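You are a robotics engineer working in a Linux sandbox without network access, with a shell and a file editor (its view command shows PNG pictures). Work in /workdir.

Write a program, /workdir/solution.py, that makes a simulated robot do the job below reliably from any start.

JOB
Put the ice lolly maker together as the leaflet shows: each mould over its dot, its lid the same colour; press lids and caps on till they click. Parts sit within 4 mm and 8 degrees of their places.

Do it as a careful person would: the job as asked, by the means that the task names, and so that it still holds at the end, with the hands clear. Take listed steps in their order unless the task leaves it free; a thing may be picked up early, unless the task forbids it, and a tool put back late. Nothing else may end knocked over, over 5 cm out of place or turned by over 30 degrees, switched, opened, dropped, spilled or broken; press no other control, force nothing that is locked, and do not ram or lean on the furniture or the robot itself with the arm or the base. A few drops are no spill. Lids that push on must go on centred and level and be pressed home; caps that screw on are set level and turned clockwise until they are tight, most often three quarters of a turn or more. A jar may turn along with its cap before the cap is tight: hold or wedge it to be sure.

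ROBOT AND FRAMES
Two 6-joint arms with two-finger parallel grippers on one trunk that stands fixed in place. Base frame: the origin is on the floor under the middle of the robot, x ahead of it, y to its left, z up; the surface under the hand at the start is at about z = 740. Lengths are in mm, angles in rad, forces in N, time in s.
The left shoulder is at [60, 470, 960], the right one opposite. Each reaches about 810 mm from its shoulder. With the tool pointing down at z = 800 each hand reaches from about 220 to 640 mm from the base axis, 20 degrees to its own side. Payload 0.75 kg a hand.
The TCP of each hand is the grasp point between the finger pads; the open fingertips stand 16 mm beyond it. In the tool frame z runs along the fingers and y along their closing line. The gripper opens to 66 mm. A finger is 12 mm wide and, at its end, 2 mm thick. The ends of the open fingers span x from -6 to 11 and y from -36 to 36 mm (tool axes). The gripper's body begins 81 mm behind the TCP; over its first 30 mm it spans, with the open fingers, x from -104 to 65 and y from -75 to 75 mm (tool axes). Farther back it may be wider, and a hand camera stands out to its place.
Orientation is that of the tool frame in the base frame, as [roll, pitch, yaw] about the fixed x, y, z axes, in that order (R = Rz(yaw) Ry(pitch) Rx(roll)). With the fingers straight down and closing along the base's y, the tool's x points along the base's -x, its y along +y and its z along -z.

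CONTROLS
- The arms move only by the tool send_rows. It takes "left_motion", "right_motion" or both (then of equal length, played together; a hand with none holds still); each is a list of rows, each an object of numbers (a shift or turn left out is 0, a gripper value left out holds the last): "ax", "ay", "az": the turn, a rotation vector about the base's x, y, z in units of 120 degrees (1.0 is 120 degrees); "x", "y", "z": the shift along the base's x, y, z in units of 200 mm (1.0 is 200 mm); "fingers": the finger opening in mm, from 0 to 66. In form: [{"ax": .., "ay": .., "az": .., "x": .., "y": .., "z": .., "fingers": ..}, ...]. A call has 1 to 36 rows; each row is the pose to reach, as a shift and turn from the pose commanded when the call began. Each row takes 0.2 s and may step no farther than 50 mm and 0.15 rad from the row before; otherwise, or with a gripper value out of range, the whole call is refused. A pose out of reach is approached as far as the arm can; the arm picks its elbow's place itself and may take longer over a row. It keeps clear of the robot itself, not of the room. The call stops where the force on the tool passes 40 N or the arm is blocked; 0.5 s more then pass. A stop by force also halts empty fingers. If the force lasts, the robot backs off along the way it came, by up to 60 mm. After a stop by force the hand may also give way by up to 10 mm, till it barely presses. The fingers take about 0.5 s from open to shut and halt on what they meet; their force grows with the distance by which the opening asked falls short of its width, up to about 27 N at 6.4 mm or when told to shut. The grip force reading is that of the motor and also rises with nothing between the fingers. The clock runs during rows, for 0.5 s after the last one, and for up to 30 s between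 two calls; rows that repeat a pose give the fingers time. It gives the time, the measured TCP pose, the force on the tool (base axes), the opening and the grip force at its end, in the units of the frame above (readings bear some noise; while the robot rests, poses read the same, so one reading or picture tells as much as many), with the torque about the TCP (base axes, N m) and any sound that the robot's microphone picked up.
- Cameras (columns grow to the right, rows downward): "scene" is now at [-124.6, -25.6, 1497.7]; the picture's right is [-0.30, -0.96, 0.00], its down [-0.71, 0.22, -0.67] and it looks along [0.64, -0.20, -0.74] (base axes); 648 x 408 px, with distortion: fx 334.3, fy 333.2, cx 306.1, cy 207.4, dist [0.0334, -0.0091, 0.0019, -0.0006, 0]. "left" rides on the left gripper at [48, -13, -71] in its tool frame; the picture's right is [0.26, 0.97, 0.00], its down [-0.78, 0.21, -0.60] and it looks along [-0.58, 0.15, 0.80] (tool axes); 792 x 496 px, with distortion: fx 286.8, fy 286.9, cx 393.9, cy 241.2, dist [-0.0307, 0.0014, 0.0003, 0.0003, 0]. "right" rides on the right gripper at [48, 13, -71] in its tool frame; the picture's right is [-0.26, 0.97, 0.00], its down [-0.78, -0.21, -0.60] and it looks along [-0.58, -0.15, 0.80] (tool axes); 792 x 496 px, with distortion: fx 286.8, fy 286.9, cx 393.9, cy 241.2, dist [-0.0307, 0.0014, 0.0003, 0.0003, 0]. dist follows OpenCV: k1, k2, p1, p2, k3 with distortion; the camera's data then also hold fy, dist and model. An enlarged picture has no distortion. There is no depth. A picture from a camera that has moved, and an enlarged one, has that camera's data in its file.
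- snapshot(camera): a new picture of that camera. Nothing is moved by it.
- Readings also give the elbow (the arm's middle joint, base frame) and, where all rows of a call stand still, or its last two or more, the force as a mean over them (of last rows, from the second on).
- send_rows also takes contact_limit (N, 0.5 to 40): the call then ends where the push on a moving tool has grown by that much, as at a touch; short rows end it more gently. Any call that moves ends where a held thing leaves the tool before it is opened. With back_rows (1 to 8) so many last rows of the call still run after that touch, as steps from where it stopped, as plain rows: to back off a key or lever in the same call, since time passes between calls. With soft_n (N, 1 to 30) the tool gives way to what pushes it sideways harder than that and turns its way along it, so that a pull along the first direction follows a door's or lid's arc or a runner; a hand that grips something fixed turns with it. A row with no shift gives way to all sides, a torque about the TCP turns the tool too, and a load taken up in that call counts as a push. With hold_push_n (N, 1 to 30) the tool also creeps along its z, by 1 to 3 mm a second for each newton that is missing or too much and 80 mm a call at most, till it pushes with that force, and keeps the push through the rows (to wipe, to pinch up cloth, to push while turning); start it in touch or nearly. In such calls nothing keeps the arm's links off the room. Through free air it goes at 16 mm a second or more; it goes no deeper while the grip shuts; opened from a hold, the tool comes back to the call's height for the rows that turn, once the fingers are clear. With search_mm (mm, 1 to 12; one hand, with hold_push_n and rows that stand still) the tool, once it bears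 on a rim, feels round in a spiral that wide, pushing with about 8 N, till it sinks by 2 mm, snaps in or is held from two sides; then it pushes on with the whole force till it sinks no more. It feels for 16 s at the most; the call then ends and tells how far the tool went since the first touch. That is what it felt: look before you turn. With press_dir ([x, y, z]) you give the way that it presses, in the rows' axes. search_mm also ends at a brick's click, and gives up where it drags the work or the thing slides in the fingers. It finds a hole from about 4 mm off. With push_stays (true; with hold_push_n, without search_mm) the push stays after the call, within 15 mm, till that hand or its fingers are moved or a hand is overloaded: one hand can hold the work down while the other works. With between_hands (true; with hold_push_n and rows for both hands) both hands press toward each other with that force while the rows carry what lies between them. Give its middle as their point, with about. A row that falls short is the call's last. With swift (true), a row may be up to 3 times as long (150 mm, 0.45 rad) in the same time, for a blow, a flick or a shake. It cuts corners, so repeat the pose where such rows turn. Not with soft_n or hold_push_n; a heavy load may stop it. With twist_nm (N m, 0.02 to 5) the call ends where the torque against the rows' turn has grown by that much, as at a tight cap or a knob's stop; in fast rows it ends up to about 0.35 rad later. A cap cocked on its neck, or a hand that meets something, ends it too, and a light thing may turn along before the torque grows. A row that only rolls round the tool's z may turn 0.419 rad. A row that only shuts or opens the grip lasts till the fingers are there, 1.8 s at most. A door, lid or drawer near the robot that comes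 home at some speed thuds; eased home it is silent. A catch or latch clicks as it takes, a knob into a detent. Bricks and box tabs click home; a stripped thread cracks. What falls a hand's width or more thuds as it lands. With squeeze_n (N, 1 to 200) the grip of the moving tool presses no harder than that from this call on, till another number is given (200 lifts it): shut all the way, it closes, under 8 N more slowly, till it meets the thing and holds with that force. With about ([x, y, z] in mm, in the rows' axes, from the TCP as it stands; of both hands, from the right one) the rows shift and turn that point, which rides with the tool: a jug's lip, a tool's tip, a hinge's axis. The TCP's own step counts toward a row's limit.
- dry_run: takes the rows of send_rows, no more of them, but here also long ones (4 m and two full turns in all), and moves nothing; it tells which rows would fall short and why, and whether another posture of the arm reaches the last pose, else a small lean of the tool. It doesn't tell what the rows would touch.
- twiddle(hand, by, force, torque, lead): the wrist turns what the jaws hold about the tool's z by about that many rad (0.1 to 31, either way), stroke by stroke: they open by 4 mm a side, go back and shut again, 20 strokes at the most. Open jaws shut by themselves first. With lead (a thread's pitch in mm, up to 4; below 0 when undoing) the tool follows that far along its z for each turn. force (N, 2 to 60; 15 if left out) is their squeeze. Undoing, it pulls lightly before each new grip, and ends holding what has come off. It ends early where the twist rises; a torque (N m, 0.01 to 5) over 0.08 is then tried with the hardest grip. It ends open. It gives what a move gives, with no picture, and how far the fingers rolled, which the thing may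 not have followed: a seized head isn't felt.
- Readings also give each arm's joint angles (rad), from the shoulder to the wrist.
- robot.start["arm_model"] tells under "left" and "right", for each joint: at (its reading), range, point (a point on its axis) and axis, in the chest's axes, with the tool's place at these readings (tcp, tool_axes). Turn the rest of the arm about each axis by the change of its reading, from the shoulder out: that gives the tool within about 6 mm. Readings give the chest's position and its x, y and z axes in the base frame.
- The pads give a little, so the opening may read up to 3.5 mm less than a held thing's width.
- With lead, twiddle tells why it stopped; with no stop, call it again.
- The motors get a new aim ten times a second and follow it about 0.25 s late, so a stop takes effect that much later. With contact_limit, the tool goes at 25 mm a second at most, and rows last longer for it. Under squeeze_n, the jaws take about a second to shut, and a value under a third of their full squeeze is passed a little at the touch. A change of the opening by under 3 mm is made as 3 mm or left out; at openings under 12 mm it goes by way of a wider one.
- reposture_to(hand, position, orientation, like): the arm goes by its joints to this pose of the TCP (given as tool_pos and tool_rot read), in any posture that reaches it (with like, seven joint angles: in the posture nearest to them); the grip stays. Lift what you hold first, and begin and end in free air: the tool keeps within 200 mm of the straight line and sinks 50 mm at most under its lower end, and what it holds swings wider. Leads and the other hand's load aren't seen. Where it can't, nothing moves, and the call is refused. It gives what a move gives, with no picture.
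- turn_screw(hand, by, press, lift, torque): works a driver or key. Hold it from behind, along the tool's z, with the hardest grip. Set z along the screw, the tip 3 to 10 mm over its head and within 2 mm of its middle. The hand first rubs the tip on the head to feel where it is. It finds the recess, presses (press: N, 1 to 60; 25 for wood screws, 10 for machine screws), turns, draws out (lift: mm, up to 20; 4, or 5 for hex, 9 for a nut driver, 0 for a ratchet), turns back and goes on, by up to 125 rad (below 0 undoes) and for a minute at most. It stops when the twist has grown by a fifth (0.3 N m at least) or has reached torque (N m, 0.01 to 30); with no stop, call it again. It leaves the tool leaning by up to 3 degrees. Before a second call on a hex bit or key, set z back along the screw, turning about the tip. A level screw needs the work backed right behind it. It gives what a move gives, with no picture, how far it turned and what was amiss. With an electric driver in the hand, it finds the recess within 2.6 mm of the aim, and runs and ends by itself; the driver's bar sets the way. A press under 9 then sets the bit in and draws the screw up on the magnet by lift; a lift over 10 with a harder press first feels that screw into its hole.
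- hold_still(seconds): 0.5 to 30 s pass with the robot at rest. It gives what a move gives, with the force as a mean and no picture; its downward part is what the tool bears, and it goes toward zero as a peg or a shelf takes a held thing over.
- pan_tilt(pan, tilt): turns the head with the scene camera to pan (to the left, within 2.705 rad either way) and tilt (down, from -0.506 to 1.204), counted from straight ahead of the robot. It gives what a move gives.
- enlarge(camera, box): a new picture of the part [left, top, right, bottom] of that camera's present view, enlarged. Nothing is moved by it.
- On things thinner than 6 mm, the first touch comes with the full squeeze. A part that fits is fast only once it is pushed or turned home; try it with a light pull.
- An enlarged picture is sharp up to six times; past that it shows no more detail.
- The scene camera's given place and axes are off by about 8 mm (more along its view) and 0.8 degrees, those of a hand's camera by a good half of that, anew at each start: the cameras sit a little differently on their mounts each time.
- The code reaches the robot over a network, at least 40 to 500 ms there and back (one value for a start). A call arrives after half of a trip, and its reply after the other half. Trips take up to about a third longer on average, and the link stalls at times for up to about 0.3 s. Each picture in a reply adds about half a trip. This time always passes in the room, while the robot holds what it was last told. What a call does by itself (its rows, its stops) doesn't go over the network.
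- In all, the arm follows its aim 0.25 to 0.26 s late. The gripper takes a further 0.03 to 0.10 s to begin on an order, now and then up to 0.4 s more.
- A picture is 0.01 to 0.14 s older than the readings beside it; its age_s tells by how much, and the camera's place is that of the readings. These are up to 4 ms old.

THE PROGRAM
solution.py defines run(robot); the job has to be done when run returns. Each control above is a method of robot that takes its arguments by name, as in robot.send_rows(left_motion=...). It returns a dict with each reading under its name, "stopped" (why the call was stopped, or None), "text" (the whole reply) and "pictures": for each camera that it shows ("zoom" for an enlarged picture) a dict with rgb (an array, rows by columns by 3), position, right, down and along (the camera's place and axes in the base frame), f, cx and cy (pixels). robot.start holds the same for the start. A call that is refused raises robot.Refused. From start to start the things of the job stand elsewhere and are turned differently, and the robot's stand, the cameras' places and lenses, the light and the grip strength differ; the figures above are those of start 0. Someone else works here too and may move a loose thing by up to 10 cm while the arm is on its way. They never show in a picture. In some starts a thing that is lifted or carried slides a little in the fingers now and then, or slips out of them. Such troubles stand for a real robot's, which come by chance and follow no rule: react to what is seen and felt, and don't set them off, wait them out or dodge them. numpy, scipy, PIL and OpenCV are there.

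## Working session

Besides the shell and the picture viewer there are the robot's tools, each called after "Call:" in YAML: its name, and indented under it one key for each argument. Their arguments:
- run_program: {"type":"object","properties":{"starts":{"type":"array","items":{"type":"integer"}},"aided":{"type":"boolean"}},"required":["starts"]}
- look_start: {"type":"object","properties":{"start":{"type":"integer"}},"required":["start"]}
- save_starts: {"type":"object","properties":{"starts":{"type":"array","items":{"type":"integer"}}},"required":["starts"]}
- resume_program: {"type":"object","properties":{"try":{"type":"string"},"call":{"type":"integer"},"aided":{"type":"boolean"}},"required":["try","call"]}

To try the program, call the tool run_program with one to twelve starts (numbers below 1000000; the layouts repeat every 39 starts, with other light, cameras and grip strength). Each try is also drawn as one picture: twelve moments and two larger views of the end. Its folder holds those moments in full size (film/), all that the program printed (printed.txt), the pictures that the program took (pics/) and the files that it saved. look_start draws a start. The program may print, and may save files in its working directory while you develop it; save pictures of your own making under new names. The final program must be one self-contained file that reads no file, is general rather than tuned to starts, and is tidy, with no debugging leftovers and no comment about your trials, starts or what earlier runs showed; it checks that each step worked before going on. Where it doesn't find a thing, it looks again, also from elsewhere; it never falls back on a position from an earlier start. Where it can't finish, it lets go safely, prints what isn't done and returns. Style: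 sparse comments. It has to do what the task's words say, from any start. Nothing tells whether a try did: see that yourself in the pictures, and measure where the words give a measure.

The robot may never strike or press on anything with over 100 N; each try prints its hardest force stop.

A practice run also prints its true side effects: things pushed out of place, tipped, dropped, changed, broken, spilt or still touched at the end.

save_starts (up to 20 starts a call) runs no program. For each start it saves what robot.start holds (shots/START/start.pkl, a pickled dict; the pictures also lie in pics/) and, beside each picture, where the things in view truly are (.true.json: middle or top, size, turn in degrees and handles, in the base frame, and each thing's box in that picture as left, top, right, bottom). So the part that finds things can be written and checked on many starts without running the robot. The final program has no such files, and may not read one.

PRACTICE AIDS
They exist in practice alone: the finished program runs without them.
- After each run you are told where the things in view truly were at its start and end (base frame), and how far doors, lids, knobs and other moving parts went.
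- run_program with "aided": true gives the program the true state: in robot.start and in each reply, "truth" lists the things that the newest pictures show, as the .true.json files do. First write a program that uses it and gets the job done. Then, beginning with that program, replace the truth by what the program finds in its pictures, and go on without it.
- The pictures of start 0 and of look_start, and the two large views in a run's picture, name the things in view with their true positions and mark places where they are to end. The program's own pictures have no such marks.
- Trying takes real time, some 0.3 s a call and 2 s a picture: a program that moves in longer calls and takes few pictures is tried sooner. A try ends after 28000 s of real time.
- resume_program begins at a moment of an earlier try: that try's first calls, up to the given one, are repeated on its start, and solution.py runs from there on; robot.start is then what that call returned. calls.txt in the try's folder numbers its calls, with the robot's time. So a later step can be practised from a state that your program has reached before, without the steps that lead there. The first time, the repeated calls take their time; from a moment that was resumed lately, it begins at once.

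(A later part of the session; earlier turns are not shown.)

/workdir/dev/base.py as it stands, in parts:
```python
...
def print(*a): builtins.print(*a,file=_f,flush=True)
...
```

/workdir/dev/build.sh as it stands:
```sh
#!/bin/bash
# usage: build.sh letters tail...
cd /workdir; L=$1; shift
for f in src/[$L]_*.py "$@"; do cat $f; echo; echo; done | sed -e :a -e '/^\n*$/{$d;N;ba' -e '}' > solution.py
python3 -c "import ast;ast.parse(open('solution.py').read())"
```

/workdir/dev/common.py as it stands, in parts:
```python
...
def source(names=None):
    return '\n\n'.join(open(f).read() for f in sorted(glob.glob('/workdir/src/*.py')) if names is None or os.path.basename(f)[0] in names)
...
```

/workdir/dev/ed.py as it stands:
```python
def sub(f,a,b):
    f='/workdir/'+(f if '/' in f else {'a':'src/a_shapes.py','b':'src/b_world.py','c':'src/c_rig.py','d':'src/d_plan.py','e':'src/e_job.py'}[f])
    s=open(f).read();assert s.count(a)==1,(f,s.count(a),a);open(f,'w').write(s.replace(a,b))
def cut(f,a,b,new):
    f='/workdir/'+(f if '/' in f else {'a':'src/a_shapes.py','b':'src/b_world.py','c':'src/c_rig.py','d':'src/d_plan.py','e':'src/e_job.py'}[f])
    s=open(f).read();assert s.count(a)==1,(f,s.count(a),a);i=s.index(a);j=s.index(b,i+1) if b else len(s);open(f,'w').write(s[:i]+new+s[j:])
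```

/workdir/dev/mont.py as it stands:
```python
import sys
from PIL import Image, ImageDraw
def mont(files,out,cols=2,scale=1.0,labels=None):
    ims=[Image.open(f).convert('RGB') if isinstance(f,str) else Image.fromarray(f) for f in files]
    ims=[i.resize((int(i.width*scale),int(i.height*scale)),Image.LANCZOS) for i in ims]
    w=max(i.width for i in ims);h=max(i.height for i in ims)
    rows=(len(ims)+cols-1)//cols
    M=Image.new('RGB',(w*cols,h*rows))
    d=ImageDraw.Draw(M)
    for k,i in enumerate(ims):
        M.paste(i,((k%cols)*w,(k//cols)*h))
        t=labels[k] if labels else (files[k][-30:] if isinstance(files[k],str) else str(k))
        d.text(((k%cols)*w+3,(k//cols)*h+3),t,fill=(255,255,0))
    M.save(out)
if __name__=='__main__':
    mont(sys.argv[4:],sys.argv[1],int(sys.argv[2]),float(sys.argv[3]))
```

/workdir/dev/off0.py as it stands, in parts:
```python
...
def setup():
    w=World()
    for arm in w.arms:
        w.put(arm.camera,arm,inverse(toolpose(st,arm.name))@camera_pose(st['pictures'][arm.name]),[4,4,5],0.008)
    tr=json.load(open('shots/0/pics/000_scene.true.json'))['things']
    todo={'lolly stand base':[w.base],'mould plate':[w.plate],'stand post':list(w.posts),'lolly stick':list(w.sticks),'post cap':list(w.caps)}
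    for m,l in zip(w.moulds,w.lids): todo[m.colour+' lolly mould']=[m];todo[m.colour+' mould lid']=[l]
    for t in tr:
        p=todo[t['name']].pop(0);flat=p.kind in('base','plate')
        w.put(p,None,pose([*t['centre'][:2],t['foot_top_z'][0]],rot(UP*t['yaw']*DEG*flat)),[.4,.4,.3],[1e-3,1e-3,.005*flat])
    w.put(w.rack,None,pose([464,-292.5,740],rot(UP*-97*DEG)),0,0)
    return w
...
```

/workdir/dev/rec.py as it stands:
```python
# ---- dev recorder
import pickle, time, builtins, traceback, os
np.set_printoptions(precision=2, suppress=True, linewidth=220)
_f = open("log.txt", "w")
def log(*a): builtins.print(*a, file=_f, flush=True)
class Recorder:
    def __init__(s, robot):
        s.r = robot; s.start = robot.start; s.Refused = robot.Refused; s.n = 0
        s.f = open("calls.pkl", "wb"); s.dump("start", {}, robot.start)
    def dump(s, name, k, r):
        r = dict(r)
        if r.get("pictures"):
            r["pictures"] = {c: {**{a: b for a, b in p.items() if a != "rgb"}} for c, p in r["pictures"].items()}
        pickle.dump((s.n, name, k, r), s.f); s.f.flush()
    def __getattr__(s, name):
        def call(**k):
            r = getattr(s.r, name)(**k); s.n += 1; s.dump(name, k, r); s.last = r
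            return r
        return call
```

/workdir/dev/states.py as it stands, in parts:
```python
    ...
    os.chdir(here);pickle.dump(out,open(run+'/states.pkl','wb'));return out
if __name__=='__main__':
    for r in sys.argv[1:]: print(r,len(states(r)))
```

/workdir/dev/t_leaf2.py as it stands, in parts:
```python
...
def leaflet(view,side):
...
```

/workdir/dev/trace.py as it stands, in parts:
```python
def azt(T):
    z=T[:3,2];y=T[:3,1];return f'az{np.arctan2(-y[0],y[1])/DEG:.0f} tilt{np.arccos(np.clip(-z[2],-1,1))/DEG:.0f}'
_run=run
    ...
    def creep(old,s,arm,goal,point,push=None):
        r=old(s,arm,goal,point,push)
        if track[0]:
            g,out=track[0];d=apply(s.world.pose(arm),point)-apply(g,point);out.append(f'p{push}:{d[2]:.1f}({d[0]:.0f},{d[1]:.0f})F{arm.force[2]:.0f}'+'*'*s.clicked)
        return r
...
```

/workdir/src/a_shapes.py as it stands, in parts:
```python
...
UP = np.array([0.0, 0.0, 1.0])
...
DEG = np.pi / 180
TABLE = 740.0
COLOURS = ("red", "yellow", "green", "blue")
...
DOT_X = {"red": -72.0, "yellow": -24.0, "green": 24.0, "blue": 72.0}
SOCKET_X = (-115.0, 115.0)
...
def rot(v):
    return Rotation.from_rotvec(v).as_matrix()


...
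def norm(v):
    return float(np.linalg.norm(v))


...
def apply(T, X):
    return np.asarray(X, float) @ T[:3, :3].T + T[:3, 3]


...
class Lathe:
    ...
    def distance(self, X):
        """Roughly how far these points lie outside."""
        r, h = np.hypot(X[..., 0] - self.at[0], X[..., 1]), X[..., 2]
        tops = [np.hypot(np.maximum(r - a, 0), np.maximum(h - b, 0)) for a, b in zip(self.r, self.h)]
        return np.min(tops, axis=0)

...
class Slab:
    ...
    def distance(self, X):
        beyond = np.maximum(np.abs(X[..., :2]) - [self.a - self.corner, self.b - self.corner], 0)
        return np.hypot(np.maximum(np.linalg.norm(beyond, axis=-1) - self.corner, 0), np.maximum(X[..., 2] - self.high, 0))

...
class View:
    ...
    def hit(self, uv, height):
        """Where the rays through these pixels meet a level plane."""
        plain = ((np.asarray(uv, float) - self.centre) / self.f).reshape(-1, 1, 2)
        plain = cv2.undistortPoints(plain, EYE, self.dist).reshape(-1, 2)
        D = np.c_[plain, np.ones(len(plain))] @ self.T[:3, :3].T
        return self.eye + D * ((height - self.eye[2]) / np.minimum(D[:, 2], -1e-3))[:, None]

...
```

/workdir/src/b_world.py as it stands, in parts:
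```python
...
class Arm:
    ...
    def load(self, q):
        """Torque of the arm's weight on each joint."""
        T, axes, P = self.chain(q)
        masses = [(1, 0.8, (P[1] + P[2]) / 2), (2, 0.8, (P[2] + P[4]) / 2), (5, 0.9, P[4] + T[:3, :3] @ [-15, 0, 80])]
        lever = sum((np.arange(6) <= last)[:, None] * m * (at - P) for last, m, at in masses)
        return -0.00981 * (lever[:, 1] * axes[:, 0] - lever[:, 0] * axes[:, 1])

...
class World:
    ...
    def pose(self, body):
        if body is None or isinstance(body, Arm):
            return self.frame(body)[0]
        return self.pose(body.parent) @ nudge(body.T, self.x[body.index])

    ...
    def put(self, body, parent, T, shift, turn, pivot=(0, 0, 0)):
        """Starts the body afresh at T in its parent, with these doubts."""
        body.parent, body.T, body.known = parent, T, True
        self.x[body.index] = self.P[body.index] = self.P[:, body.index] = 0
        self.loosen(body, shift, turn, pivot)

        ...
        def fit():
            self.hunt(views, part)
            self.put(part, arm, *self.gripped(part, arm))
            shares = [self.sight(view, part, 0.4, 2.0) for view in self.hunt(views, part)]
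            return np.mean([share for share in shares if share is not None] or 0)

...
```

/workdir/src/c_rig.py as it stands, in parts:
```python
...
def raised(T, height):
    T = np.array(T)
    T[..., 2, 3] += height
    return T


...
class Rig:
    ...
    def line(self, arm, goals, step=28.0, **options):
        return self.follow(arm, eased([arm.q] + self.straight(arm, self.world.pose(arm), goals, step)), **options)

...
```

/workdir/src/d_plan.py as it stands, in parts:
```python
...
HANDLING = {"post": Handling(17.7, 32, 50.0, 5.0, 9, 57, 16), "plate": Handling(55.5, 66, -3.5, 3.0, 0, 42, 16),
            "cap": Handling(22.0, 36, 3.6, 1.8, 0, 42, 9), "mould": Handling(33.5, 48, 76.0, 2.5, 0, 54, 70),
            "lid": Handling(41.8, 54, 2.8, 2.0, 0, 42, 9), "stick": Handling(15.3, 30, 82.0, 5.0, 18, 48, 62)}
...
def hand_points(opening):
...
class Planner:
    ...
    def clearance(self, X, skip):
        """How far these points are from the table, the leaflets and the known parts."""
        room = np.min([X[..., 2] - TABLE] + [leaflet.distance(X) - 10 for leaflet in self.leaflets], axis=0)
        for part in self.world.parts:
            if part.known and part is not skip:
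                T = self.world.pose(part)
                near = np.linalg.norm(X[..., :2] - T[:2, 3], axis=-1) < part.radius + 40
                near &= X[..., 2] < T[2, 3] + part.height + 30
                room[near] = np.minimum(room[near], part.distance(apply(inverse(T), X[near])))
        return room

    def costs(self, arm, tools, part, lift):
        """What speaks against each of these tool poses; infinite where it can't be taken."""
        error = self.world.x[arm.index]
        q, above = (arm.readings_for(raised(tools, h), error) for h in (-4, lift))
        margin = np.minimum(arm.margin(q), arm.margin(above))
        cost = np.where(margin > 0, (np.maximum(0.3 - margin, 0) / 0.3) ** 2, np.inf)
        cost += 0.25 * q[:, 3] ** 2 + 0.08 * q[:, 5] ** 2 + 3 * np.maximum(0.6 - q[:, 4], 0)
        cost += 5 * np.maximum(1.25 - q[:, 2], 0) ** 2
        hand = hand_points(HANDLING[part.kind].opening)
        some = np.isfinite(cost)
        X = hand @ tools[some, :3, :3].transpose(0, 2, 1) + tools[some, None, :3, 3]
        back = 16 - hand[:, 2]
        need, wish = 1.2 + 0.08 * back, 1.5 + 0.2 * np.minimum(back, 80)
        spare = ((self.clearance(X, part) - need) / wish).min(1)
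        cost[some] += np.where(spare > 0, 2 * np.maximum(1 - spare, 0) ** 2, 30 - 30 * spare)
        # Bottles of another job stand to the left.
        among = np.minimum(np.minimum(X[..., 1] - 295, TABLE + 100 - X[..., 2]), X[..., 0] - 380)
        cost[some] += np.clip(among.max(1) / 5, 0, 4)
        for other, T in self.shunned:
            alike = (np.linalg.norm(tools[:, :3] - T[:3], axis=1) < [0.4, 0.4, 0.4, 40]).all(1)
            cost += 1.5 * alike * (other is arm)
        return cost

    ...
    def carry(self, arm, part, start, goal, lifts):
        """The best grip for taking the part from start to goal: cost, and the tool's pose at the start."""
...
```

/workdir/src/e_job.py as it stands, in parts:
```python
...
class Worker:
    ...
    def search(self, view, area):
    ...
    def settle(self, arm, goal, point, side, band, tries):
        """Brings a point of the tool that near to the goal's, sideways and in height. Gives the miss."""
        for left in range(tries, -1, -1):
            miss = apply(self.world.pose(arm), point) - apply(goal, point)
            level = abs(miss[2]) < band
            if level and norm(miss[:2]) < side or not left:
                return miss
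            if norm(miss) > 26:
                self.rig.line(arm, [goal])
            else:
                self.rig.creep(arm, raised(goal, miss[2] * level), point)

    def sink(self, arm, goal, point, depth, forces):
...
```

```bash
cd /workdir && head -12 runs/014_start1/log.txt | cut -c1-420; grep -c body runs/014_start1/log.txt; sed -E 's/[0-9.-]+/N/g; s/^N (left|right) +\[[^]]*\] N N//' runs/014_start1/log.txt | sort | uniq -c | sort -rn | cut -c1-330 | head
```

```text
0 left [262. 431.] 91 24 every row is in reach
1 right [297.  57.] 15 12 every row is in reach
2 left [218.  80.] -15 3 left hand would fall short: row 5 (row 5: the arm would meet the robot's body; short by 51.0 mm and 0.0 rad; no clear posture reaches the last pose from here; it does with the tool turned by [-0.262, 0.454, -0.017] rad about the base axes)
3 right [286. -93.] 4 34 every row is in reach
4 left [286. 253.] -103 29 every row is in reach
5 right [ 291. -154.] 32 1 every row is in reach
6 left [271. 278.] 97 10 every row is in reach
7 right [ 286. -406.] 117 7 every row is in reach
8 left [247. 228.] 69 8 left hand would fall short: row 5 (row 5: the arm would meet the robot's body; short by 23.0 mm and 0.0 rad; no clear posture reaches the last pose from here; it does with the tool turned by [-0.105, 0.244, 0.035] rad about the base axes)
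9 right [ 249. -446.] -86 19 right hand would fall short: row 5 (row 5: the arm would meet the robot's body; short by 31.0 mm and 0.0 rad; no clear posture reaches the last pose from here; it does with the tool turned by [-0.017, 0.244, -0.087] rad about the base axes)
10 left [224.   7.] -43 33 left hand would fall short: row 5 (row 5: the arm would meet the robot's body; short by 89.0 mm and 0.0 rad; no clear posture reaches the last pose from here)
11 right [ 271. -148.] 132 28 every row is in reach
164
    221  every row is in reach
     71  right hand would fall short: row N (row N: the arm would meet the robot's body; short by N mm and N rad; no clear posture reaches the last pose from here; it does with the tool turned by [N, N, N] rad about the base axes)
     59  left hand would fall short: row N (row N: the arm would meet the robot's body; short by N mm and N rad; no clear posture reaches the last pose from here; it does with the tool turned by [N, N, N] rad about the base axes)
     18  left hand would fall short: row N (row N: the arm would meet the robot's body; short by N mm and N rad; no clear posture reaches the last pose from here)
     14  right hand would fall short: row N (row N: the arm would meet the robot's body; short by N mm and N rad; no clear posture reaches the last pose from here)
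     12  left hand would fall short: row N, N (row N: joint N at its end (N is at the shoulder); short by N mm and N rad; another posture of the arm reaches the last pose)
      9  right hand would fall short: row N, N (row N: joint N at its end (N is at the shoulder); short by N mm and N rad; another posture of the arm reaches the last pose)
      7  left hand would fall short: row N, N, N (row N: joint N at its end (N is at the shoulder); short by N mm and N rad; another posture of the arm reaches the last pose)
      6  right hand would fall short: row N, N, N (row N: joint N at its end (N is at the shoulder); short by N mm and N rad; another posture of the arm reaches the last pose)
      1  right hand would fall short: row N (row N: the arm would meet the robot's body; short by N mm and N rad; another posture of the arm reaches the last pose)
```

```bash
cd /workdir/dev && cat > t_body.py <<'E'
from common import *
import re
exec(source('abcd'))
from scipy.optimize import minimize
D=[]
for name,T,txt in pickle.load(open('/workdir/runs/014_start1/probe.pkl','rb')):
    m=re.search(r"row 5 \(row 5: the arm would meet the robot's body; short by ([\d.]+)",txt)
    if m: D.append((raised(T,float(m[1])),1,name))
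    elif 'every row' in txt: D.append((T,0,name))
H=hand_points(36)
def room(X,x0,z0):
    return np.hypot(np.maximum(X[...,0]-x0,0),np.maximum(X[...,2]-z0,0))+np.minimum(np.maximum(X[...,0]-x0,X[...,2]-z0),0)
X=np.array([apply(T,H) for T,_,_ in D]);hit=np.array([h for _,h,_ in D])>0
def f(p):
    r=room(X,p[0],p[1]).min(1)-p[2]
    return (np.abs(r[hit])).sum()+np.maximum(-r[~hit],0).sum()
for p0 in [(180,830,10),(170,800,30),(200,860,0)]:
    s=minimize(f,p0,method='Nelder-Mead');print(s.x,s.fun/hit.sum())
r=room(X,*s.x[:2]).min(1)-s.x[2]
print(np.percentile(r[hit],[0,5,25,50,75,95,100]),np.percentile(r[~hit],[0,5,25]))
for i in np.argsort(-r*hit)[:14]:
    T=D[i][0];print(D[i][2],T[:3,3].round(),T[:3,2].round(2),T[:3,0].round(2),r[i].round(),H[room(X[i],*s.x[:2]).argmin()])
E
python3 t_body.py
```

```text
[210.94 865.37 -30.35] 6.827792364785511
[210.87 873.55 -34.3 ] 6.9016107951949195
[183.11 834.92   0.  ] 7.189688597150256
[-25.65 -11.48  -5.14   0.93   6.19  10.5   44.8 ] [-16.76  -7.45   5.54]
right [ 225. -445.  888.] [ 0.35  0.6  -0.72] [-0.37 -0.62 -0.69] 45.0 [ 8.5 20.  16. ]
left [ 227. -111.  811.] [-0.07 -0.36 -0.93] [ 0.17  0.92 -0.36] 11.0 [-17.78 -34.78 -26.  ]
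left [232.  -4. 810.] [ 0.01 -0.15 -0.99] [-0.1   0.98 -0.15] 11.0 [ 23. -40. -38.]
left [224. 419. 825.] [-0.    0.27 -0.96] [ 0.   -0.96 -0.27] 11.0 [ 16.  30. -15.]
right [ 225. -104.  823.] [ 0.01 -0.11 -0.99] [-0.07  0.99 -0.11] 11.0 [ 16. -30. -15.]
right [223. -52. 823.] [-0.08  0.44 -0.9 ] [ 0.16 -0.88 -0.44] 11.0 [ 19.35  34.78 -26.  ]
left [226.  98. 821.] [-0.1  -0.59 -0.8 ] [ 0.13  0.79 -0.6 ] 11.0 [ 23. -40. -38.]
left [226. 282. 820.] [-0.01 -0.03 -1.  ] [ 0.26  0.96 -0.03] 11.0 [-13. -30. -15.]
left [232. 195. 810.] [ 0.02 -0.08 -1.  ] [-0.23  0.97 -0.09] 11.0 [ 19.35 -34.78 -26.  ]
right [ 235. -168.  804.] [ 0.01 -0.04 -1.  ] [-0.16  0.99 -0.04] 10.0 [ 23. -40. -38.]
left [230.  11. 808.] [-0.06 -0.18 -0.98] [ 0.32  0.93 -0.19] 10.0 [-17.78 -34.78 -26.  ]
right [ 220. -207.  828.] [-0.18  0.51 -0.84] [ 0.29 -0.79 -0.54] 10.0 [-10.24  27.1   -6.  ]
left [221. 173. 812.] [-0.23 -0.35 -0.91] [ 0.5   0.76 -0.42] 10.0 [-13. -30. -15.]
left [236. 230. 793.] [-0.07 -0.16 -0.99] [ 0.38  0.91 -0.17] 10.0 [-23. -40. -38.]
```

```bash
cd /workdir/dev && python3 - <<'E'
from ed import *
sub('d','''        """How far these points are from the table, the leaflets and the known parts."""
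        room = np.min([X[..., 2] - TABLE] + [leaflet.distance(X) - 10 for leaflet in self.leaflets], axis=0)
''','''        """How far these points are from the table, the robot's trunk, the leaflets and the known parts."""
        trunk = np.maximum(X[..., 0] - 188, X[..., 2] - 840)
        room = np.min([X[..., 2] - TABLE, trunk] + [leaflet.distance(X) - 10 for leaflet in self.leaflets], axis=0)
''')
sub('d','''            alike = (np.linalg.norm(tools[:, :3] - T[:3], axis=1) < [0.4, 0.4, 0.4, 40]).all(1)
            cost += 1.5 * alike * (other is arm)
''','''            alike = np.linalg.norm(tools[:, :3] - T[:3], axis=1) < [0.5, 0.5, 0.5, 40]
            cost += (0.7 * alike[:, 3] + 1.5 * alike.all(1)) * (other is arm)
''')
sub('e','''        for left in range(tries, -1, -1):
            miss = apply(self.world.pose(arm), point) - apply(goal, point)
            level = abs(miss[2]) < band
            if level and norm(miss[:2]) < side or not left:
                return miss
            if norm(miss) > 26:
                self.rig.line(arm, [goal])
            else:
                self.rig.creep(arm, raised(goal, miss[2] * level), point)
''','''        free = True
        for left in range(tries, -1, -1):
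            miss = apply(self.world.pose(arm), point) - apply(goal, point)
            level = abs(miss[2]) < band
            if level and norm(miss[:2]) < side or not left or not free:
                return miss
            if norm(miss) > 26:
                free = self.rig.line(arm, [goal])
            else:
                free = self.rig.creep(arm, raised(goal, miss[2] * level), point)
''')
E
cat > t_plan.py <<'E'
from common import *
import time
exec(source('abcd'))
def azt(T):
    if T is None: return '-'
    z=T[:3,2];y=T[:3,1];return f'{np.arccos(np.clip(-z[2],-1,1))/DEG:.0f}'
def load(n):
    f=glob.glob(f'/workdir/shots/{n}/pics/*scene*.true.json')[0];t=json.load(open(f));t=t if isinstance(t,list) else t['things'];w=World();return w,t
KIND={'lolly stand base':'base','mould plate':'plate','stand post':'post','lolly stick':'stick','post cap':'cap'}
def build(n):
    w,t=load(n);used=set()
    for a in w.arms:a.q=np.array([0,.2,1.5,0,1.4,0])
    for th in t:
        nm=th['name'];kind=KIND.get(nm) or('lid' if 'mould lid' in nm else 'mould' if 'lolly mould' in nm else None)
        if not kind: continue
        p=next(p for p in w.parts if p.kind==kind and p not in used and(p.colour not in COLOURS or p.colour in nm));used.add(p)
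        w.put(p,None,pose([*th['centre'][:2],p.rest],rot(UP*th['yaw']*DEG)),1,0)
    return w
if __name__=='__main__':
  for n in range(20):
    w=build(n);pl=Planner(w);B=w.base.T;t0=time.time();fit=set()
    out=f'{n} b{B[:2,3].round()} '
    def go(ps,T):
        ps=[p for p in ps if p.known and p not in fit]
        if not ps: return ''
        c,tool,a,p=min([(*pl.carry(a,p,p.T,T,(35,HANDLING[p.kind].depth+12)),a,p) for a in w.arms for p in ps],key=lambda x:x[0])
        s=f'{p.T[:2,3].astype(int)}'*int(c>3);p.T=T;fit.add(p);return f'{a.name[0]}{azt(tool)}/{c:.0f}{s} '
    far=lambda xs,sgn:sorted(xs,key=lambda x:-sgn*apply(B,[x,0,0])[1])
    out+='P '+''.join(go(w.posts,B@pose([x,0,12])) for x in far(SOCKET_X,1))+'T '+go([w.plate],B@pose([0,0,84]))
    out+='C '+''.join(go(w.caps,B@pose([x,0,91])) for x in SOCKET_X)
    col={x:k for k,x in enumerate(DOT_X.values())}
    out+='M '+''.join(go([w.moulds[col[x]]],B@pose([x,0,21])) for x in far(col,-1))
    out+='L '+''.join(go([w.lids[col[x]]],B@pose([x,0,100])) for x in far(col,1))
    for x,k in col.items(): w.put(w.lids[k],None,B@pose([x,0,100]),1,0)
    out+='S '+''.join(go(w.sticks,B@pose([x,0,58])) for x in far(col,1))
    print(out.replace('. ',' ').replace('.]',']'))
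E
python3 t_plan.py
```

```text
0 b[404 -16] P r30/2 r9/0 T l30/3[536 -10] C l0/1 r9/0 M l33/2 l21/1 l12/0 l3/0 L r21/1 r15/0 S r24/1 r18/1 r18/1 r18/1 
1 b[418 -51] P r27/2 r9/0 T r18/2 C l6/1 l42/9[512 199] M l39/3 l30/1 r12/0 l12/0 L r18/1 r12/1 S r21/1 r18/0 r18/0 r18/0 
2 b[471 -11] P r42/4[ 477 -248] r9/0 T l31/8[603  -8] C l9/0 r21/1 M r30/2 l27/5[582 308] l21/5[429 333] l15/0 L r36/3 r33/2 S r39/3 r27/1 r18/1 r18/0 
3 b[ 487 -124] P r24/1 r9/0 T r19/4[ 599 -110] C r21/1 r0/0 M l-/inf[539 186] l54/7[680 196] l48/7[684  65] r30/2 L r15/1 r9/0 S r21/1 r18/0 r18/0 r18/0 
4 b[415 -69] P r21/1 r9/0 T r12/1 C l6/0 r0/0 M l42/4[618 221] l33/2 l24/1 l21/1 L r15/1 r9/0 S r18/1 r18/1 r18/1 r18/1 
5 b[ 427 -113] P r15/1 r9/0 T r12/1 C r15/1 r21/43[352 103] M r27/2 l42/4[616 231] l33/2 r12/0 L r12/1 r6/0 S r18/0 r18/0 r18/1 r18/1 
6 b[525 -70] P r36/3 r27/2 T r31/9[631 -66] C l21/1 r42/37[470  99] M l-/inf[474 206] r39/3[361 167] l39/3 l30/2 L l30/2 r21/1 S r33/2 r27/1 r21/1 r18/0 
7 b[477  16] P r45/6[ 528 -185] r12/1 T l18/5[597  33] C l15/1 l36/35[427 256] M l33/2 l24/1 l18/1 l12/4[496 330] L r39/3[ 419 -273] r30/2 S r42/4[ 574 -277] r33/2 r24/1 r18/0 
8 b[471 -18] P r39/3[ 537 -233] r9/0 T l36/5[573  34] C l6/0 r3/0 M l39/3[332 272] l30/2 l21/1 l33/2 L r30/2 r27/2 S r36/2 r27/1 r18/1 r18/0 
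9 b[434  -1] P r36/3[ 497 -190] r9/0 T l30/4[547   6] C l18/1 r9/0 M r18/0 l21/1 l12/0 l6/0 L r30/2 r21/1 S r33/2 r24/1 r18/0 r18/0 
10 b[404  39] P r39/4[ 459 -222] r9/0 T r24/3 C l0/0 r24/2 M l18/1 l15/0 l3/0 l0/4[518 312] L r33/2 r24/1 S r39/3 r27/1 r18/1 r18/0 
11 b[418 -71] P r21/1 r9/0 T r12/1 C l12/0 l-/inf[581 197] M r9/0 l33/2 l24/1 l15/0 L r15/1 r9/0 S r18/0 r18/0 r18/0 r18/0 
12 b[480 -27] P r39/4[ 525 -205] r9/1 T r38/12[624  22] C l9/0 r0/0 M l42/4[353 223] l33/2 l27/1 l18/1 L r33/2 r21/1 S r36/2 r27/1 r18/1 r18/0 
13 b[476  35] P r54/8[ 461 -165] r9/0 T l30/7[587  12] C l3/0 r6/0 M l30/2 l21/1 l15/1 l9/0 L l30/3 r33/2 S r48/5[ 515 -253] r39/3 r27/1 r18/1 
14 b[474   0] P r39/4[ 495 -194] r9/0 T r30/6[623 -20] C r39/4[ 379 -170] r9/0 M l36/3 r21/1 l18/1 l9/0 L r33/2 r27/2 S r39/3 r30/2 r21/1 r18/0 
15 b[428 -37] P r30/2 r9/0 T r18/2 C l3/0 r0/0 M l36/3 r12/0 l21/1 l9/0 L r21/1 r12/1 S r27/1 r18/1 r18/1 r18/1 
16 b[514 -49] P r36/3[ 552 -287] r12/0 T r27/11[640 -55] C r39/3 r36/6[ 720 -259] M r48/5[368 198] l42/4[469 192] l33/2 l24/1 L r30/2 r24/2 S r36/2 r27/1 r21/1 r18/0 
17 b[432 -54] P r27/2 r9/0 T r19/4[554 -50] C l6/0 l-/inf[576 115] M r30/2 l33/2 l24/1 l15/0 L l15/0 r15/1 S r24/1 r18/0 r18/0 r18/0 
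18 b[451 -93] P r21/1 r9/0 T r27/10[614 -47] C r0/0 l18/1 M l54/7[371 230] r21/1 r9/0 l24/1 L r0/0 r0/1 S r18/1 r18/0 r18/0 r18/0 
19 b[427 -44] P r27/2 r9/0 T r25/4[564 -20] C r30/2 r15/2 M l39/3[547 231] l30/2 l18/1 l12/0 L r18/1 r12/1 S r24/1 r18/1 r18/1 r18/1 
```

```bash
cd /workdir && dev/build.sh abcde dev/rec.py dev/trace.py
```

```text
(no output)
```

Call:
run_program:
  starts: [5,6,7,11,12,16,17,18]
  aided: true

```text
start 5: the program ran to its end; ended at 864 s after 571 calls; force stops 0; side effects: none; picture: runs/015_start5/film.png
truly, at the start (base frame, mm): lolly stand base middle [427.0, -113.0, 754.0], turned -90.0 degrees; mould plate middle [549.0, -149.0, 757.0], turned -99.0 degrees; stand post middle [409.0, -346.0, 793.0], turned -65.0 degrees; stand post middle [455.0, -325.0, 793.0], turned -65.0 degrees; red lolly mould middle [291.0, 40.0, 784.0], turned 114.0 degrees; lolly stick middle [428.0, -387.0, 795.0], turned -65.0 degrees; yellow lolly mould middle [553.0, 67.0, 784.0], turned -66.0 degrees; lolly stick middle [447.0, -428.0, 795.0], turned -65.0 degrees; green lolly mould middle [616.0, 231.0, 784.0], turned -94.0 degrees; lolly stick middle [474.0, -366.0, 795.0], turned -65.0 degrees; blue lolly mould middle [413.0, 80.0, 784.0], turned 133.0 degrees; lolly stick middle [493.0, -407.0, 795.0], turned -65.0 degrees; post cap middle [334.0, -53.0, 748.0], turned -45.0 degrees; post cap middle [352.0, 103.0, 748.0], turned 109.0 degrees; red mould lid middle [299.0, -412.0, 750.0], turned -146.0 degrees; yellow mould lid middle [615.0, -428.0, 750.0], turned 111.0 degrees
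truly, at the end (base frame, mm): lolly stand base middle [425.0, -115.0, 754.0], turned -90.0 degrees; mould plate middle [426.0, -114.0, 827.0], turned -90.0 degrees; stand post middle [425.0, 1.0, 796.0], turned 20.0 degrees; stand post middle [426.0, -229.0, 796.0], turned 0.0 degrees; red lolly mould middle [426.0, -42.0, 805.0], turned 95.0 degrees; lolly stick middle [427.0, -186.0, 849.0], turned 10.0 degrees; yellow lolly mould middle [426.0, -89.0, 805.0], turned -105.0 degrees; lolly stick middle [427.0, -137.0, 849.0], turned 11.0 degrees; green lolly mould middle [427.0, -137.0, 805.0], turned -146.0 degrees; lolly stick middle [425.0, -89.0, 849.0], turned -60.0 degrees; blue lolly mould middle [427.0, -185.0, 805.0], turned 145.0 degrees; lolly stick middle [425.0, -42.0, 849.0], turned 11.0 degrees; post cap middle [426.0, -229.0, 840.0], turned -4.0 degrees; post cap middle [425.0, 1.0, 840.0], turned 129.0 degrees; red mould lid middle [426.0, -42.0, 850.0], turned 16.0 degrees; yellow mould lid middle [426.0, -89.0, 850.0], turned 162.0 degrees
Trouble: the blue lid isn't seen where it should be.
The lolly maker is put together.

start 6: the program ran to its end; ended at 745 s after 470 calls; force stops 0; side effects: lo mould blue on the floor; picture: runs/015_start6/film.png
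truly, at the start (base frame, mm): lolly stand base middle [525.0, -70.0, 754.0], turned -88.0 degrees; mould plate middle [631.0, -66.0, 757.0], turned -90.0 degrees; stand post middle [593.0, -268.0, 793.0], turned -108.0 degrees; stand post middle [640.0, -283.0, 793.0], turned -108.0 degrees; red lolly mould middle [530.0, 284.0, 784.0], turned 1.0 degrees; lolly stick middle [579.0, -311.0, 795.0], turned -108.0 degrees; yellow lolly mould middle [554.0, 129.0, 784.0], turned -32.0 degrees; lolly stick middle [566.0, -354.0, 795.0], turned -108.0 degrees; green lolly mould middle [361.0, 167.0, 784.0], turned -112.0 degrees; lolly stick middle [627.0, -326.0, 795.0], turned -108.0 degrees; blue lolly mould middle [474.0, 206.0, 784.0], turned 163.0 degrees; lolly stick middle [613.0, -369.0, 795.0], turned -108.0 degrees; post cap middle [374.0, 19.0, 748.0], turned 135.0 degrees; post cap middle [470.0, 99.0, 748.0], turned 39.0 degrees; red mould lid middle [395.0, -69.0, 750.0], turned 35.0 degrees; yellow mould lid middle [490.0, -318.0, 750.0], turned -63.0 degrees
truly, at the end (base frame, mm): lolly stand base middle [524.0, -71.0, 754.0], turned -88.0 degrees; mould plate middle [524.0, -70.0, 827.0], turned -88.0 degrees; stand post middle [520.0, 44.0, 796.0], turned -20.0 degrees; stand post middle [528.0, -186.0, 796.0], turned -71.0 degrees; red lolly mould middle [521.0, 3.0, 805.0], turned -139.0 degrees; lolly stick middle [577.0, -313.0, 795.0], turned -107.0 degrees; yellow lolly mould middle [523.0, -46.0, 805.0], turned -72.0 degrees; lolly stick middle [564.0, -357.0, 795.0], turned -107.0 degrees; green lolly mould middle [524.0, -95.0, 805.0], turned -172.0 degrees; lolly stick middle [625.0, -328.0, 795.0], turned -107.0 degrees; blue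 lolly mould middle [368.0, 18.0, 18.0], turned 84.0 degrees; lolly stick middle [612.0, -371.0, 795.0], turned -107.0 degrees; post cap middle [528.0, -186.0, 840.0], turned 105.0 degrees; post cap middle [520.0, 44.0, 840.0], turned -2.0 degrees; red mould lid middle [395.0, -69.0, 750.0], turned 35.0 degrees; yellow mould lid middle [490.0, -318.0, 750.0], turned -63.0 degrees
Trouble: the fingers don't get round the plate.
Trouble: the fingers don't get round the plate.
Trouble: the blue mould isn't seen where it was put.
Trouble: the blue mould isn't found.
Trouble: the blue mould isn't found.
Trouble: the blue mould isn't found.
Trouble: the blue mould isn't found.
Trouble: the blue mould isn't found.
Trouble: the blue mould isn't found.
Not done: blue mould on the plate, red lid on the red mould, yellow lid on the yellow mould, green lid on the green mould, blue lid on the blue mould, stick on the red lid, stick on the yellow lid, stick on the green lid, stick on the blue lid

start 7: the program ran to its end; ended at 888 s after 588 calls; force stops 0; side effects: none; picture: runs/015_start7/film.png
truly, at the start (base frame, mm): lolly stand base middle [477.0, 16.0, 754.0], turned -93.0 degrees; mould plate middle [597.0, 33.0, 757.0], turned -79.0 degrees; stand post middle [528.0, -185.0, 793.0], turned -93.0 degrees; stand post middle [577.0, -187.0, 793.0], turned -93.0 degrees; red lolly mould middle [496.0, 330.0, 784.0], turned 114.0 degrees; lolly stick middle [526.0, -230.0, 795.0], turned -93.0 degrees; yellow lolly mould middle [497.0, 252.0, 784.0], turned -23.0 degrees; lolly stick middle [524.0, -275.0, 795.0], turned -93.0 degrees; green lolly mould middle [331.0, 157.0, 784.0], turned -145.0 degrees; lolly stick middle [575.0,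 -232.0, 795.0], turned -93.0 degrees; blue lolly mould middle [345.0, 289.0, 784.0], turned -54.0 degrees; lolly stick middle [574.0, -277.0, 795.0], turned -93.0 degrees; post cap middle [427.0, 256.0, 748.0], turned 166.0 degrees; post cap middle [364.0, 86.0, 748.0], turned -99.0 degrees; red mould lid middle [419.0, -273.0, 750.0], turned 162.0 degrees; yellow mould lid middle [323.0, -175.0, 750.0], turned 45.0 degrees
truly, at the end (base frame, mm): lolly stand base middle [477.0, 17.0, 754.0], turned -93.0 degrees; mould plate middle [478.0, 17.0, 827.0], turned -93.0 degrees; stand post middle [472.0, -98.0, 796.0], turned -130.0 degrees; stand post middle [483.0, 132.0, 796.0], turned -20.0 degrees; red lolly mould middle [481.0, 88.0, 805.0], turned 85.0 degrees; lolly stick middle [481.0, 88.0, 849.0], turned 11.0 degrees; yellow lolly mould middle [478.0, 40.0, 805.0], turned -39.0 degrees; lolly stick middle [473.0, -57.0, 849.0], turned -70.0 degrees; green lolly mould middle [476.0, -8.0, 805.0], turned -95.0 degrees; lolly stick middle [478.0, 40.0, 849.0], turned -30.0 degrees; blue lolly mould middle [474.0, -56.0, 805.0], turned 26.0 degrees; lolly stick middle [476.0, -8.0, 849.0], turned -51.0 degrees; post cap middle [483.0, 131.0, 840.0], turned 46.0 degrees; post cap middle [472.0, -98.0, 840.0], turned -119.0 degrees; red mould lid middle [481.0, 88.0, 850.0], turned -67.0 degrees; yellow mould lid middle [478.0, 40.0, 850.0], turned 134.0 degrees
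The lolly maker is put together.

start 11: the program ran to its end; ended at 999 s after 580 calls; force stops 0; side effects: none; picture: runs/015_start11/film.png
truly, at the start (base frame, mm): lolly stand base middle [418.0, -71.0, 754.0], turned -88.0 degrees; mould plate middle [537.0, -94.0, 757.0], turned -92.0 degrees; stand post middle [506.0, -291.0, 793.0], turned -78.0 degrees; stand post middle [555.0, -281.0, 793.0], turned -78.0 degrees; red lolly mould middle [363.0, 131.0, 784.0], turned -169.0 degrees; lolly stick middle [515.0, -335.0, 795.0], turned -78.0 degrees; yellow lolly mould middle [430.0, 216.0, 784.0], turned 89.0 degrees; lolly stick middle [525.0, -379.0, 795.0], turned -78.0 degrees; green lolly mould middle [505.0, 240.0, 784.0], turned 69.0 degrees; lolly stick middle [564.0, -325.0, 795.0], turned -78.0 degrees; blue lolly mould middle [293.0, 47.0, 784.0], turned -47.0 degrees; lolly stick middle [574.0, -369.0, 795.0], turned -78.0 degrees; post cap middle [581.0, 197.0, 748.0], turned -32.0 degrees; post cap middle [524.0, 124.0, 748.0], turned 120.0 degrees; red mould lid middle [287.0, -362.0, 750.0], turned -177.0 degrees; yellow mould lid middle [257.0, -147.0, 750.0], turned 25.0 degrees
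truly, at the end (base frame, mm): lolly stand base middle [417.0, -72.0, 754.0], turned -88.0 degrees; mould plate middle [418.0, -72.0, 827.0], turned -88.0 degrees; stand post middle [414.0, 43.0, 796.0], turned -1.0 degrees; stand post middle [421.0, -187.0, 796.0], turned 11.0 degrees; red lolly mould middle [416.0, 1.0, 805.0], turned -168.0 degrees; lolly stick middle [419.0, -143.0, 849.0], turned -49.0 degrees; yellow lolly mould middle [417.0, -47.0, 805.0], turned 29.0 degrees; lolly stick middle [417.0, -46.0, 849.0], turned -39.0 degrees; green lolly mould middle [418.0, -95.0, 805.0], turned -34.0 degrees; lolly stick middle [417.0, -95.0, 849.0], turned -50.0 degrees; blue lolly mould middle [420.0, -143.0, 805.0], turned -65.0 degrees; lolly stick middle [415.0, 1.0, 849.0], turned -39.0 degrees; post cap middle [421.0, -187.0, 840.0], turned 32.0 degrees; post cap middle [414.0, 43.0, 840.0], turned 110.0 degrees; red mould lid middle [416.0, 1.0, 850.0], turned 114.0 degrees; yellow mould lid middle [417.0, -47.0, 850.0], turned -75.0 degrees
The lolly maker is put together.

start 12: the program ran to its end; ended at 406 s after 256 calls; force stops 0; side effects: none; picture: runs/015_start12/film.png
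truly, at the start (base frame, mm): lolly stand base middle [480.0, -27.0, 754.0], turned -95.0 degrees; mould plate middle [624.0, 22.0, 757.0], turned -93.0 degrees; stand post middle [525.0, -205.0, 793.0], turned -86.0 degrees; stand post middle [575.0, -202.0, 793.0], turned -86.0 degrees; red lolly mould middle [363.0, 0.0, 784.0], turned -89.0 degrees; lolly stick middle [528.0, -250.0, 795.0], turned -86.0 degrees; yellow lolly mould middle [640.0, 211.0, 784.0], turned -59.0 degrees; lolly stick middle [531.0, -295.0, 795.0], turned -86.0 degrees; green lolly mould middle [518.0, 180.0, 784.0], turned -135.0 degrees; lolly stick middle [578.0, -247.0, 795.0], turned -86.0 degrees; blue lolly mould middle [353.0, 223.0, 784.0], turned -10.0 degrees; lolly stick middle [581.0, -292.0, 795.0], turned -86.0 degrees; post cap middle [357.0, 107.0, 748.0], turned 155.0 degrees; post cap middle [307.0, -232.0, 748.0], turned 33.0 degrees; red mould lid middle [411.0, -307.0, 750.0], turned -125.0 degrees; yellow mould lid middle [363.0, -175.0, 750.0], turned 175.0 degrees
truly, at the end (base frame, mm): lolly stand base middle [478.0, -28.0, 754.0], turned -95.0 degrees; mould plate middle [665.0, 19.0, 756.0], turned -92.0 degrees; stand post middle [489.0, 87.0, 796.0], turned 10.0 degrees; stand post middle [467.0, -142.0, 796.0], turned -15.0 degrees; red lolly mould middle [363.0, 0.0, 784.0], turned -89.0 degrees; lolly stick middle [526.0, -253.0, 795.0], turned -85.0 degrees; yellow lolly mould middle [640.0, 211.0, 784.0], turned -59.0 degrees; lolly stick middle [530.0, -298.0, 795.0], turned -85.0 degrees; green lolly mould middle [518.0, 180.0, 784.0], turned -135.0 degrees; lolly stick middle [576.0, -249.0, 795.0], turned -86.0 degrees; blue lolly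 mould middle [353.0, 223.0, 784.0], turned -10.0 degrees; lolly stick middle [580.0, -294.0, 795.0], turned -86.0 degrees; post cap middle [357.0, 107.0, 748.0], turned 155.0 degrees; post cap middle [307.0, -232.0, 748.0], turned 33.0 degrees; red mould lid middle [411.0, -307.0, 750.0], turned -125.0 degrees; yellow mould lid middle [363.0, -175.0, 750.0], turned 175.0 degrees
Trouble: the fingers didn't close on the plate.
Trouble: the fingers didn't close on the plate.
Trouble: the plate slipped out of the fingers.
Trouble: the plate isn't found.
Trouble: the plate isn't found.
Trouble: the plate isn't found.
Trouble: the plate isn't found.
Not done: plate on the base, cap on the plate, cap on the plate, red mould on the plate, yellow mould on the plate, green mould on the plate, blue mould on the plate, red lid on the red mould, yellow lid on the yellow mould, green lid on the green mould, blue lid on the blue mould, stick on the red lid, stick on the yellow lid, stick on the green lid, stick on the blue lid

start 16: the program ran to its end; ended at 855 s after 499 calls; force stops 0; side effects: lo mould blue on the floor; picture: runs/015_start16/film.png
truly, at the start (base frame, mm): lolly stand base middle [514.0, -49.0, 754.0], turned -83.0 degrees; mould plate middle [640.0, -55.0, 757.0], turned -90.0 degrees; stand post middle [552.0, -287.0, 793.0], turned -72.0 degrees; stand post middle [599.0, -271.0, 793.0], turned -72.0 degrees; red lolly mould middle [542.0, 140.0, 784.0], turned 164.0 degrees; lolly stick middle [565.0, -329.0, 795.0], turned -72.0 degrees; yellow lolly mould middle [615.0, 173.0, 784.0], turned 37.0 degrees; lolly stick middle [579.0, -372.0, 795.0], turned -72.0 degrees; green lolly mould middle [469.0, 192.0, 784.0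], turned 127.0 degrees; lolly stick middle [613.0, -314.0, 795.0], turned -72.0 degrees; blue lolly mould middle [368.0, 198.0, 784.0], turned -174.0 degrees; lolly stick middle [627.0, -357.0, 795.0], turned -72.0 degrees; post cap middle [407.0, -129.0, 748.0], turned 13.0 degrees; post cap middle [720.0, -259.0, 748.0], turned 46.0 degrees; red mould lid middle [452.0, -369.0, 750.0], turned 168.0 degrees; yellow mould lid middle [365.0, -395.0, 750.0], turned -130.0 degrees
truly, at the end (base frame, mm): lolly stand base middle [513.0, -50.0, 754.0], turned -83.0 degrees; mould plate middle [513.0, -49.0, 827.0], turned -83.0 degrees; stand post middle [498.0, 64.0, 796.0], turned -1.0 degrees; stand post middle [527.0, -164.0, 796.0], turned -9.0 degrees; red lolly mould middle [503.0, 22.0, 805.0], turned 154.0 degrees; lolly stick middle [565.0, -332.0, 795.0], turned -72.0 degrees; yellow lolly mould middle [510.0, -25.0, 805.0], turned 36.0 degrees; lolly stick middle [579.0, -375.0, 795.0], turned -72.0 degrees; green lolly mould middle [515.0, -73.0, 805.0], turned -153.0 degrees; lolly stick middle [612.0, -316.0, 795.0], turned -72.0 degrees; lolly stick middle [626.0, -359.0, 795.0], turned -72.0 degrees; post cap middle [498.0, 64.0, 840.0], turned 113.0 degrees; post cap middle [527.0, -164.0, 840.0], turned 35.0 degrees; red mould lid middle [452.0, -369.0, 750.0], turned 168.0 degrees; yellow mould lid middle [365.0, -395.0, 750.0], turned -130.0 degrees; green mould lid middle [379.0, -14.0, 750.0], turned -23.0 degrees
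Trouble: the fingers don't get round the plate.
Trouble: the fingers don't get round the plate.
Trouble: the fingers don't get round the plate.
Trouble: the blue mould isn't seen where it was put.
Trouble: the blue mould isn't found.
Trouble: the blue mould isn't found.
Trouble: the blue mould isn't found.
Trouble: the blue mould isn't found.
Trouble: the blue mould isn't found.
Trouble: the blue mould isn't found.
Not done: blue mould on the plate, red lid on the red mould, yellow lid on the yellow mould, green lid on the green mould, blue lid on the blue mould, stick on the red lid, stick on the yellow lid, stick on the green lid, stick on the blue lid

start 17: the program ran to its end; ended at 872 s after 610 calls; force stops 0; side effects: none; picture: runs/015_start17/film.png
truly, at the start (base frame, mm): lolly stand base middle [432.0, -54.0, 754.0], turned -96.0 degrees; mould plate middle [554.0, -50.0, 757.0], turned -83.0 degrees; stand post middle [508.0, -231.0, 793.0], turned -86.0 degrees; stand post middle [558.0, -227.0, 793.0], turned -86.0 degrees; red lolly mould middle [546.0, 263.0, 784.0], turned 11.0 degrees; lolly stick middle [511.0, -276.0, 795.0], turned -86.0 degrees; yellow lolly mould middle [473.0, 157.0, 784.0], turned -80.0 degrees; lolly stick middle [514.0, -321.0, 795.0], turned -86.0 degrees; green lolly mould middle [432.0, 238.0, 784.0], turned 35.0 degrees; lolly stick middle [561.0, -272.0, 795.0], turned -86.0 degrees; blue lolly mould middle [325.0, 141.0, 784.0], turned -5.0 degrees; lolly stick middle [564.0, -317.0, 795.0], turned -86.0 degrees; post cap middle [576.0, 115.0, 748.0], turned -97.0 degrees; post cap middle [306.0, 45.0, 748.0], turned 65.0 degrees; red mould lid middle [303.0, -34.0, 750.0],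 turned 147.0 degrees; yellow mould lid middle [260.0, -325.0, 750.0], turned -90.0 degrees
truly, at the end (base frame, mm): lolly stand base middle [430.0, -60.0, 754.0], turned -95.0 degrees; mould plate middle [430.0, -59.0, 827.0], turned -95.0 degrees; stand post middle [440.0, 55.0, 796.0], turned -9.0 degrees; stand post middle [420.0, -174.0, 796.0], turned -130.0 degrees; red lolly mould middle [436.0, 13.0, 805.0], turned 58.0 degrees; lolly stick middle [432.0, -34.0, 849.0], turned -61.0 degrees; yellow lolly mould middle [432.0, -34.0, 805.0], turned -108.0 degrees; lolly stick middle [424.0, -131.0, 849.0], turned -52.0 degrees; green lolly mould middle [427.0, -82.0, 805.0], turned -46.0 degrees; lolly stick middle [427.0, -82.0, 849.0], turned -61.0 degrees; blue lolly mould middle [424.0, -131.0, 805.0], turned 5.0 degrees; lolly stick middle [436.0, 12.0, 849.0], turned -51.0 degrees; post cap middle [440.0, 55.0, 840.0], turned -76.0 degrees; post cap middle [420.0, -174.0, 840.0], turned 36.0 degrees; red mould lid middle [436.0, 13.0, 850.0], turned 160.0 degrees; yellow mould lid middle [432.0, -34.0, 850.0], turned 172.0 degrees
The lolly maker is put together.

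start 18: the program ran to its end; ended at 1098 s after 650 calls; force stops 0; side effects: none; picture: runs/015_start18/film.png
truly, at the start (base frame, mm): lolly stand base middle [451.0, -93.0, 754.0], turned 91.0 degrees; mould plate middle [614.0, -47.0, 757.0], turned -83.0 degrees; stand post middle [511.0, -319.0, 793.0], turned -92.0 degrees; stand post middle [561.0, -321.0, 793.0], turned -92.0 degrees; red lolly mould middle [371.0, 230.0, 784.0], turned -12.0 degrees; lolly stick middle [510.0, -364.0, 795.0], turned -92.0 degrees; yellow lolly mould middle [323.0, 87.0, 784.0], turned 69.0 degrees; lolly stick middle [508.0, -409.0, 795.0], turned -92.0 degrees; green lolly mould middle [309.0, -40.0, 784.0], turned 13.0 degrees; lolly stick middle [560.0, -366.0, 795.0], turned -92.0 degrees; blue lolly mould middle [424.0, 124.0, 784.0], turned -92.0 degrees; lolly stick middle [558.0, -411.0, 795.0], turned -92.0 degrees; post cap middle [486.0, 149.0, 748.0], turned -98.0 degrees; post cap middle [446.0, -288.0, 748.0], turned -115.0 degrees; red mould lid middle [322.0, -373.0, 750.0], turned -84.0 degrees; yellow mould lid middle [402.0, -413.0, 750.0], turned -40.0 degrees
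truly, at the end (base frame, mm): lolly stand base middle [449.0, -92.0, 754.0], turned 90.0 degrees; mould plate middle [450.0, -91.0, 827.0], turned -90.0 degrees; stand post middle [450.0, 23.0, 796.0], turned -1.0 degrees; stand post middle [449.0, -207.0, 796.0], turned 10.0 degrees; red lolly mould middle [450.0, -164.0, 805.0], turned -51.0 degrees; lolly stick middle [450.0, -66.0, 849.0], turned -60.0 degrees; yellow lolly mould middle [450.0, -114.0, 805.0], turned 40.0 degrees; lolly stick middle [449.0, -164.0, 849.0], turned -69.0 degrees; green lolly mould middle [450.0, -66.0, 805.0], turned 4.0 degrees; lolly stick middle [449.0, -115.0, 849.0], turned -70.0 degrees; blue lolly mould middle [450.0, -18.0, 805.0], turned -132.0 degrees; lolly stick middle [450.0, -18.0, 849.0], turned -50.0 degrees; post cap middle [450.0, 23.0, 840.0], turned -28.0 degrees; post cap middle [449.0, -207.0, 840.0], turned -165.0 degrees; red mould lid middle [450.0, -164.0, 850.0], turned -54.0 degrees; yellow mould lid middle [450.0, -114.0, 850.0], turned 30.0 degrees
Trouble: the fingers don't get round the plate.
Trouble: the fingers don't get round the plate.
Trouble: the fingers didn't close on the plate.
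The lolly maker is put together.
```

```bash
cd /workdir; grep -n -A26 "blue mould at" runs/015_start6/log.txt | cut -c1-250 | head -34; echo; grep -n -A22 "blue mould at" runs/015_start16/log.txt | cut -c1-250 | head -26
```

```text
161:[302] blue mould at [483. 208.] -> RELAY [290.  40.] left cost 2.7 az-30 tilt0 cpu 0.9 real 605
162-  [304] look left blue mould=0.94/d0.6 | 
163-  [306] look left blue mould=0.97/d0.3 | 
164-  [307] settle 1 [-0.  -1.1  0.8] 0.4deg
165-  [308] settle 1 [ 0.2 -1.   1. ] 0.4deg
166-  [309] look left blue mould=0.98/d0.2 | 
167-  [313] look left  | 
168-  [313] look held blue mould True [0.94] d1.3 0.8deg lean 0.8
169-  [315] look left  | 
170-  [315] look held blue mould True [0.94] d0.2 0.1deg lean 0.2
171-  [317] settle 2 [ 0.6  0.5 -0.1] 0.5deg
172-  [319] sink p0:0.3(-1,2)F3 p0:-2.1(-0,2)F4
173-  [321] look left  | 
174-  [321] look held blue mould True [0.93] d0.0 0.0deg lean 0.2
175-  [321] look sits [-0.3  2.6 -1.9] 0.2
176-  [321] release az-60 tilt1 opening 33.2 span 33.2
177-  [322] !! None thud ['heard: thud']
178-  [324] look left blue mould=0.04X/d0.3 | 
179-  [325] look head blue mould=0.16X/d0.0 | 
180-[325] TROUBLE the blue mould isn't seen where it was put
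181-  [332] search blue mould MISSING
182-  [332] search blue mould MISSING
183-  [332] look head stick=0.78/d0.1 stick=0.84/d0.1 stick=0.77/d0.1 stick=0.80/d0.1 | 
184-  [334] look right  | 
185-  [334] search blue mould MISSING
186-  [336] look right  | 
187-  [336] search blue mould MISSING

165:[329] blue mould at [366. 203.] -> RELAY [290.  40.] left cost 2.8 az-40 tilt0 cpu 1.0 real 650
166-  [331] look left blue mould=0.95/d1.6 | 
167-  [333] look left blue mould=0.94/d0.3 | 
168-  [334] settle 1 [-2.2  0.5  5.3] 0.4deg
169-  [336] settle 2 [0.  1.1 0.3] 0.5deg
170-  [337] look left blue mould=0.98/d0.2 | 
171-  [341] look left  | 
172-  [341] look held blue mould True [0.95] d1.0 0.6deg lean 0.9
173-  [343] look left  | 
174-  [343] look held blue mould True [0.93] d0.4 0.3deg lean 0.4
175-  [345] settle 2 [ 0.3 -0.1 -0.9] 0.9deg
176-  [348] sink p0:2.0(0,-1)F3 p0:0.7(-0,-1)F4 p0:-0.2(-0,-1)F6
177-  [350] look left  | 
178-  [350] look held blue mould True [0.93] d0.1 0.1deg lean 1.2
179-  [350] look sits [ 0.5 -1.4  0.1] 1.2
180-  [350] release az-61 tilt2 opening 33.0 span 33.0
181-  [351] !! None thud, thud, thud ['heard: thud, thud, thud']
182-  [353] look left blue mould=0.00X/d0.5 | 
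183-  [354] look head blue mould=0.15X/d0.0 | 
184-[354] TROUBLE the blue mould isn't seen where it was put
185-  [361] search blue mould MISSING
186-  [361] search blue mould MISSING
187-  [361] look head stick=0.77/d0.1 stick=0.83/d0.1 stick=0.64/d0.1 stick=0.69/d0.1 | 
```

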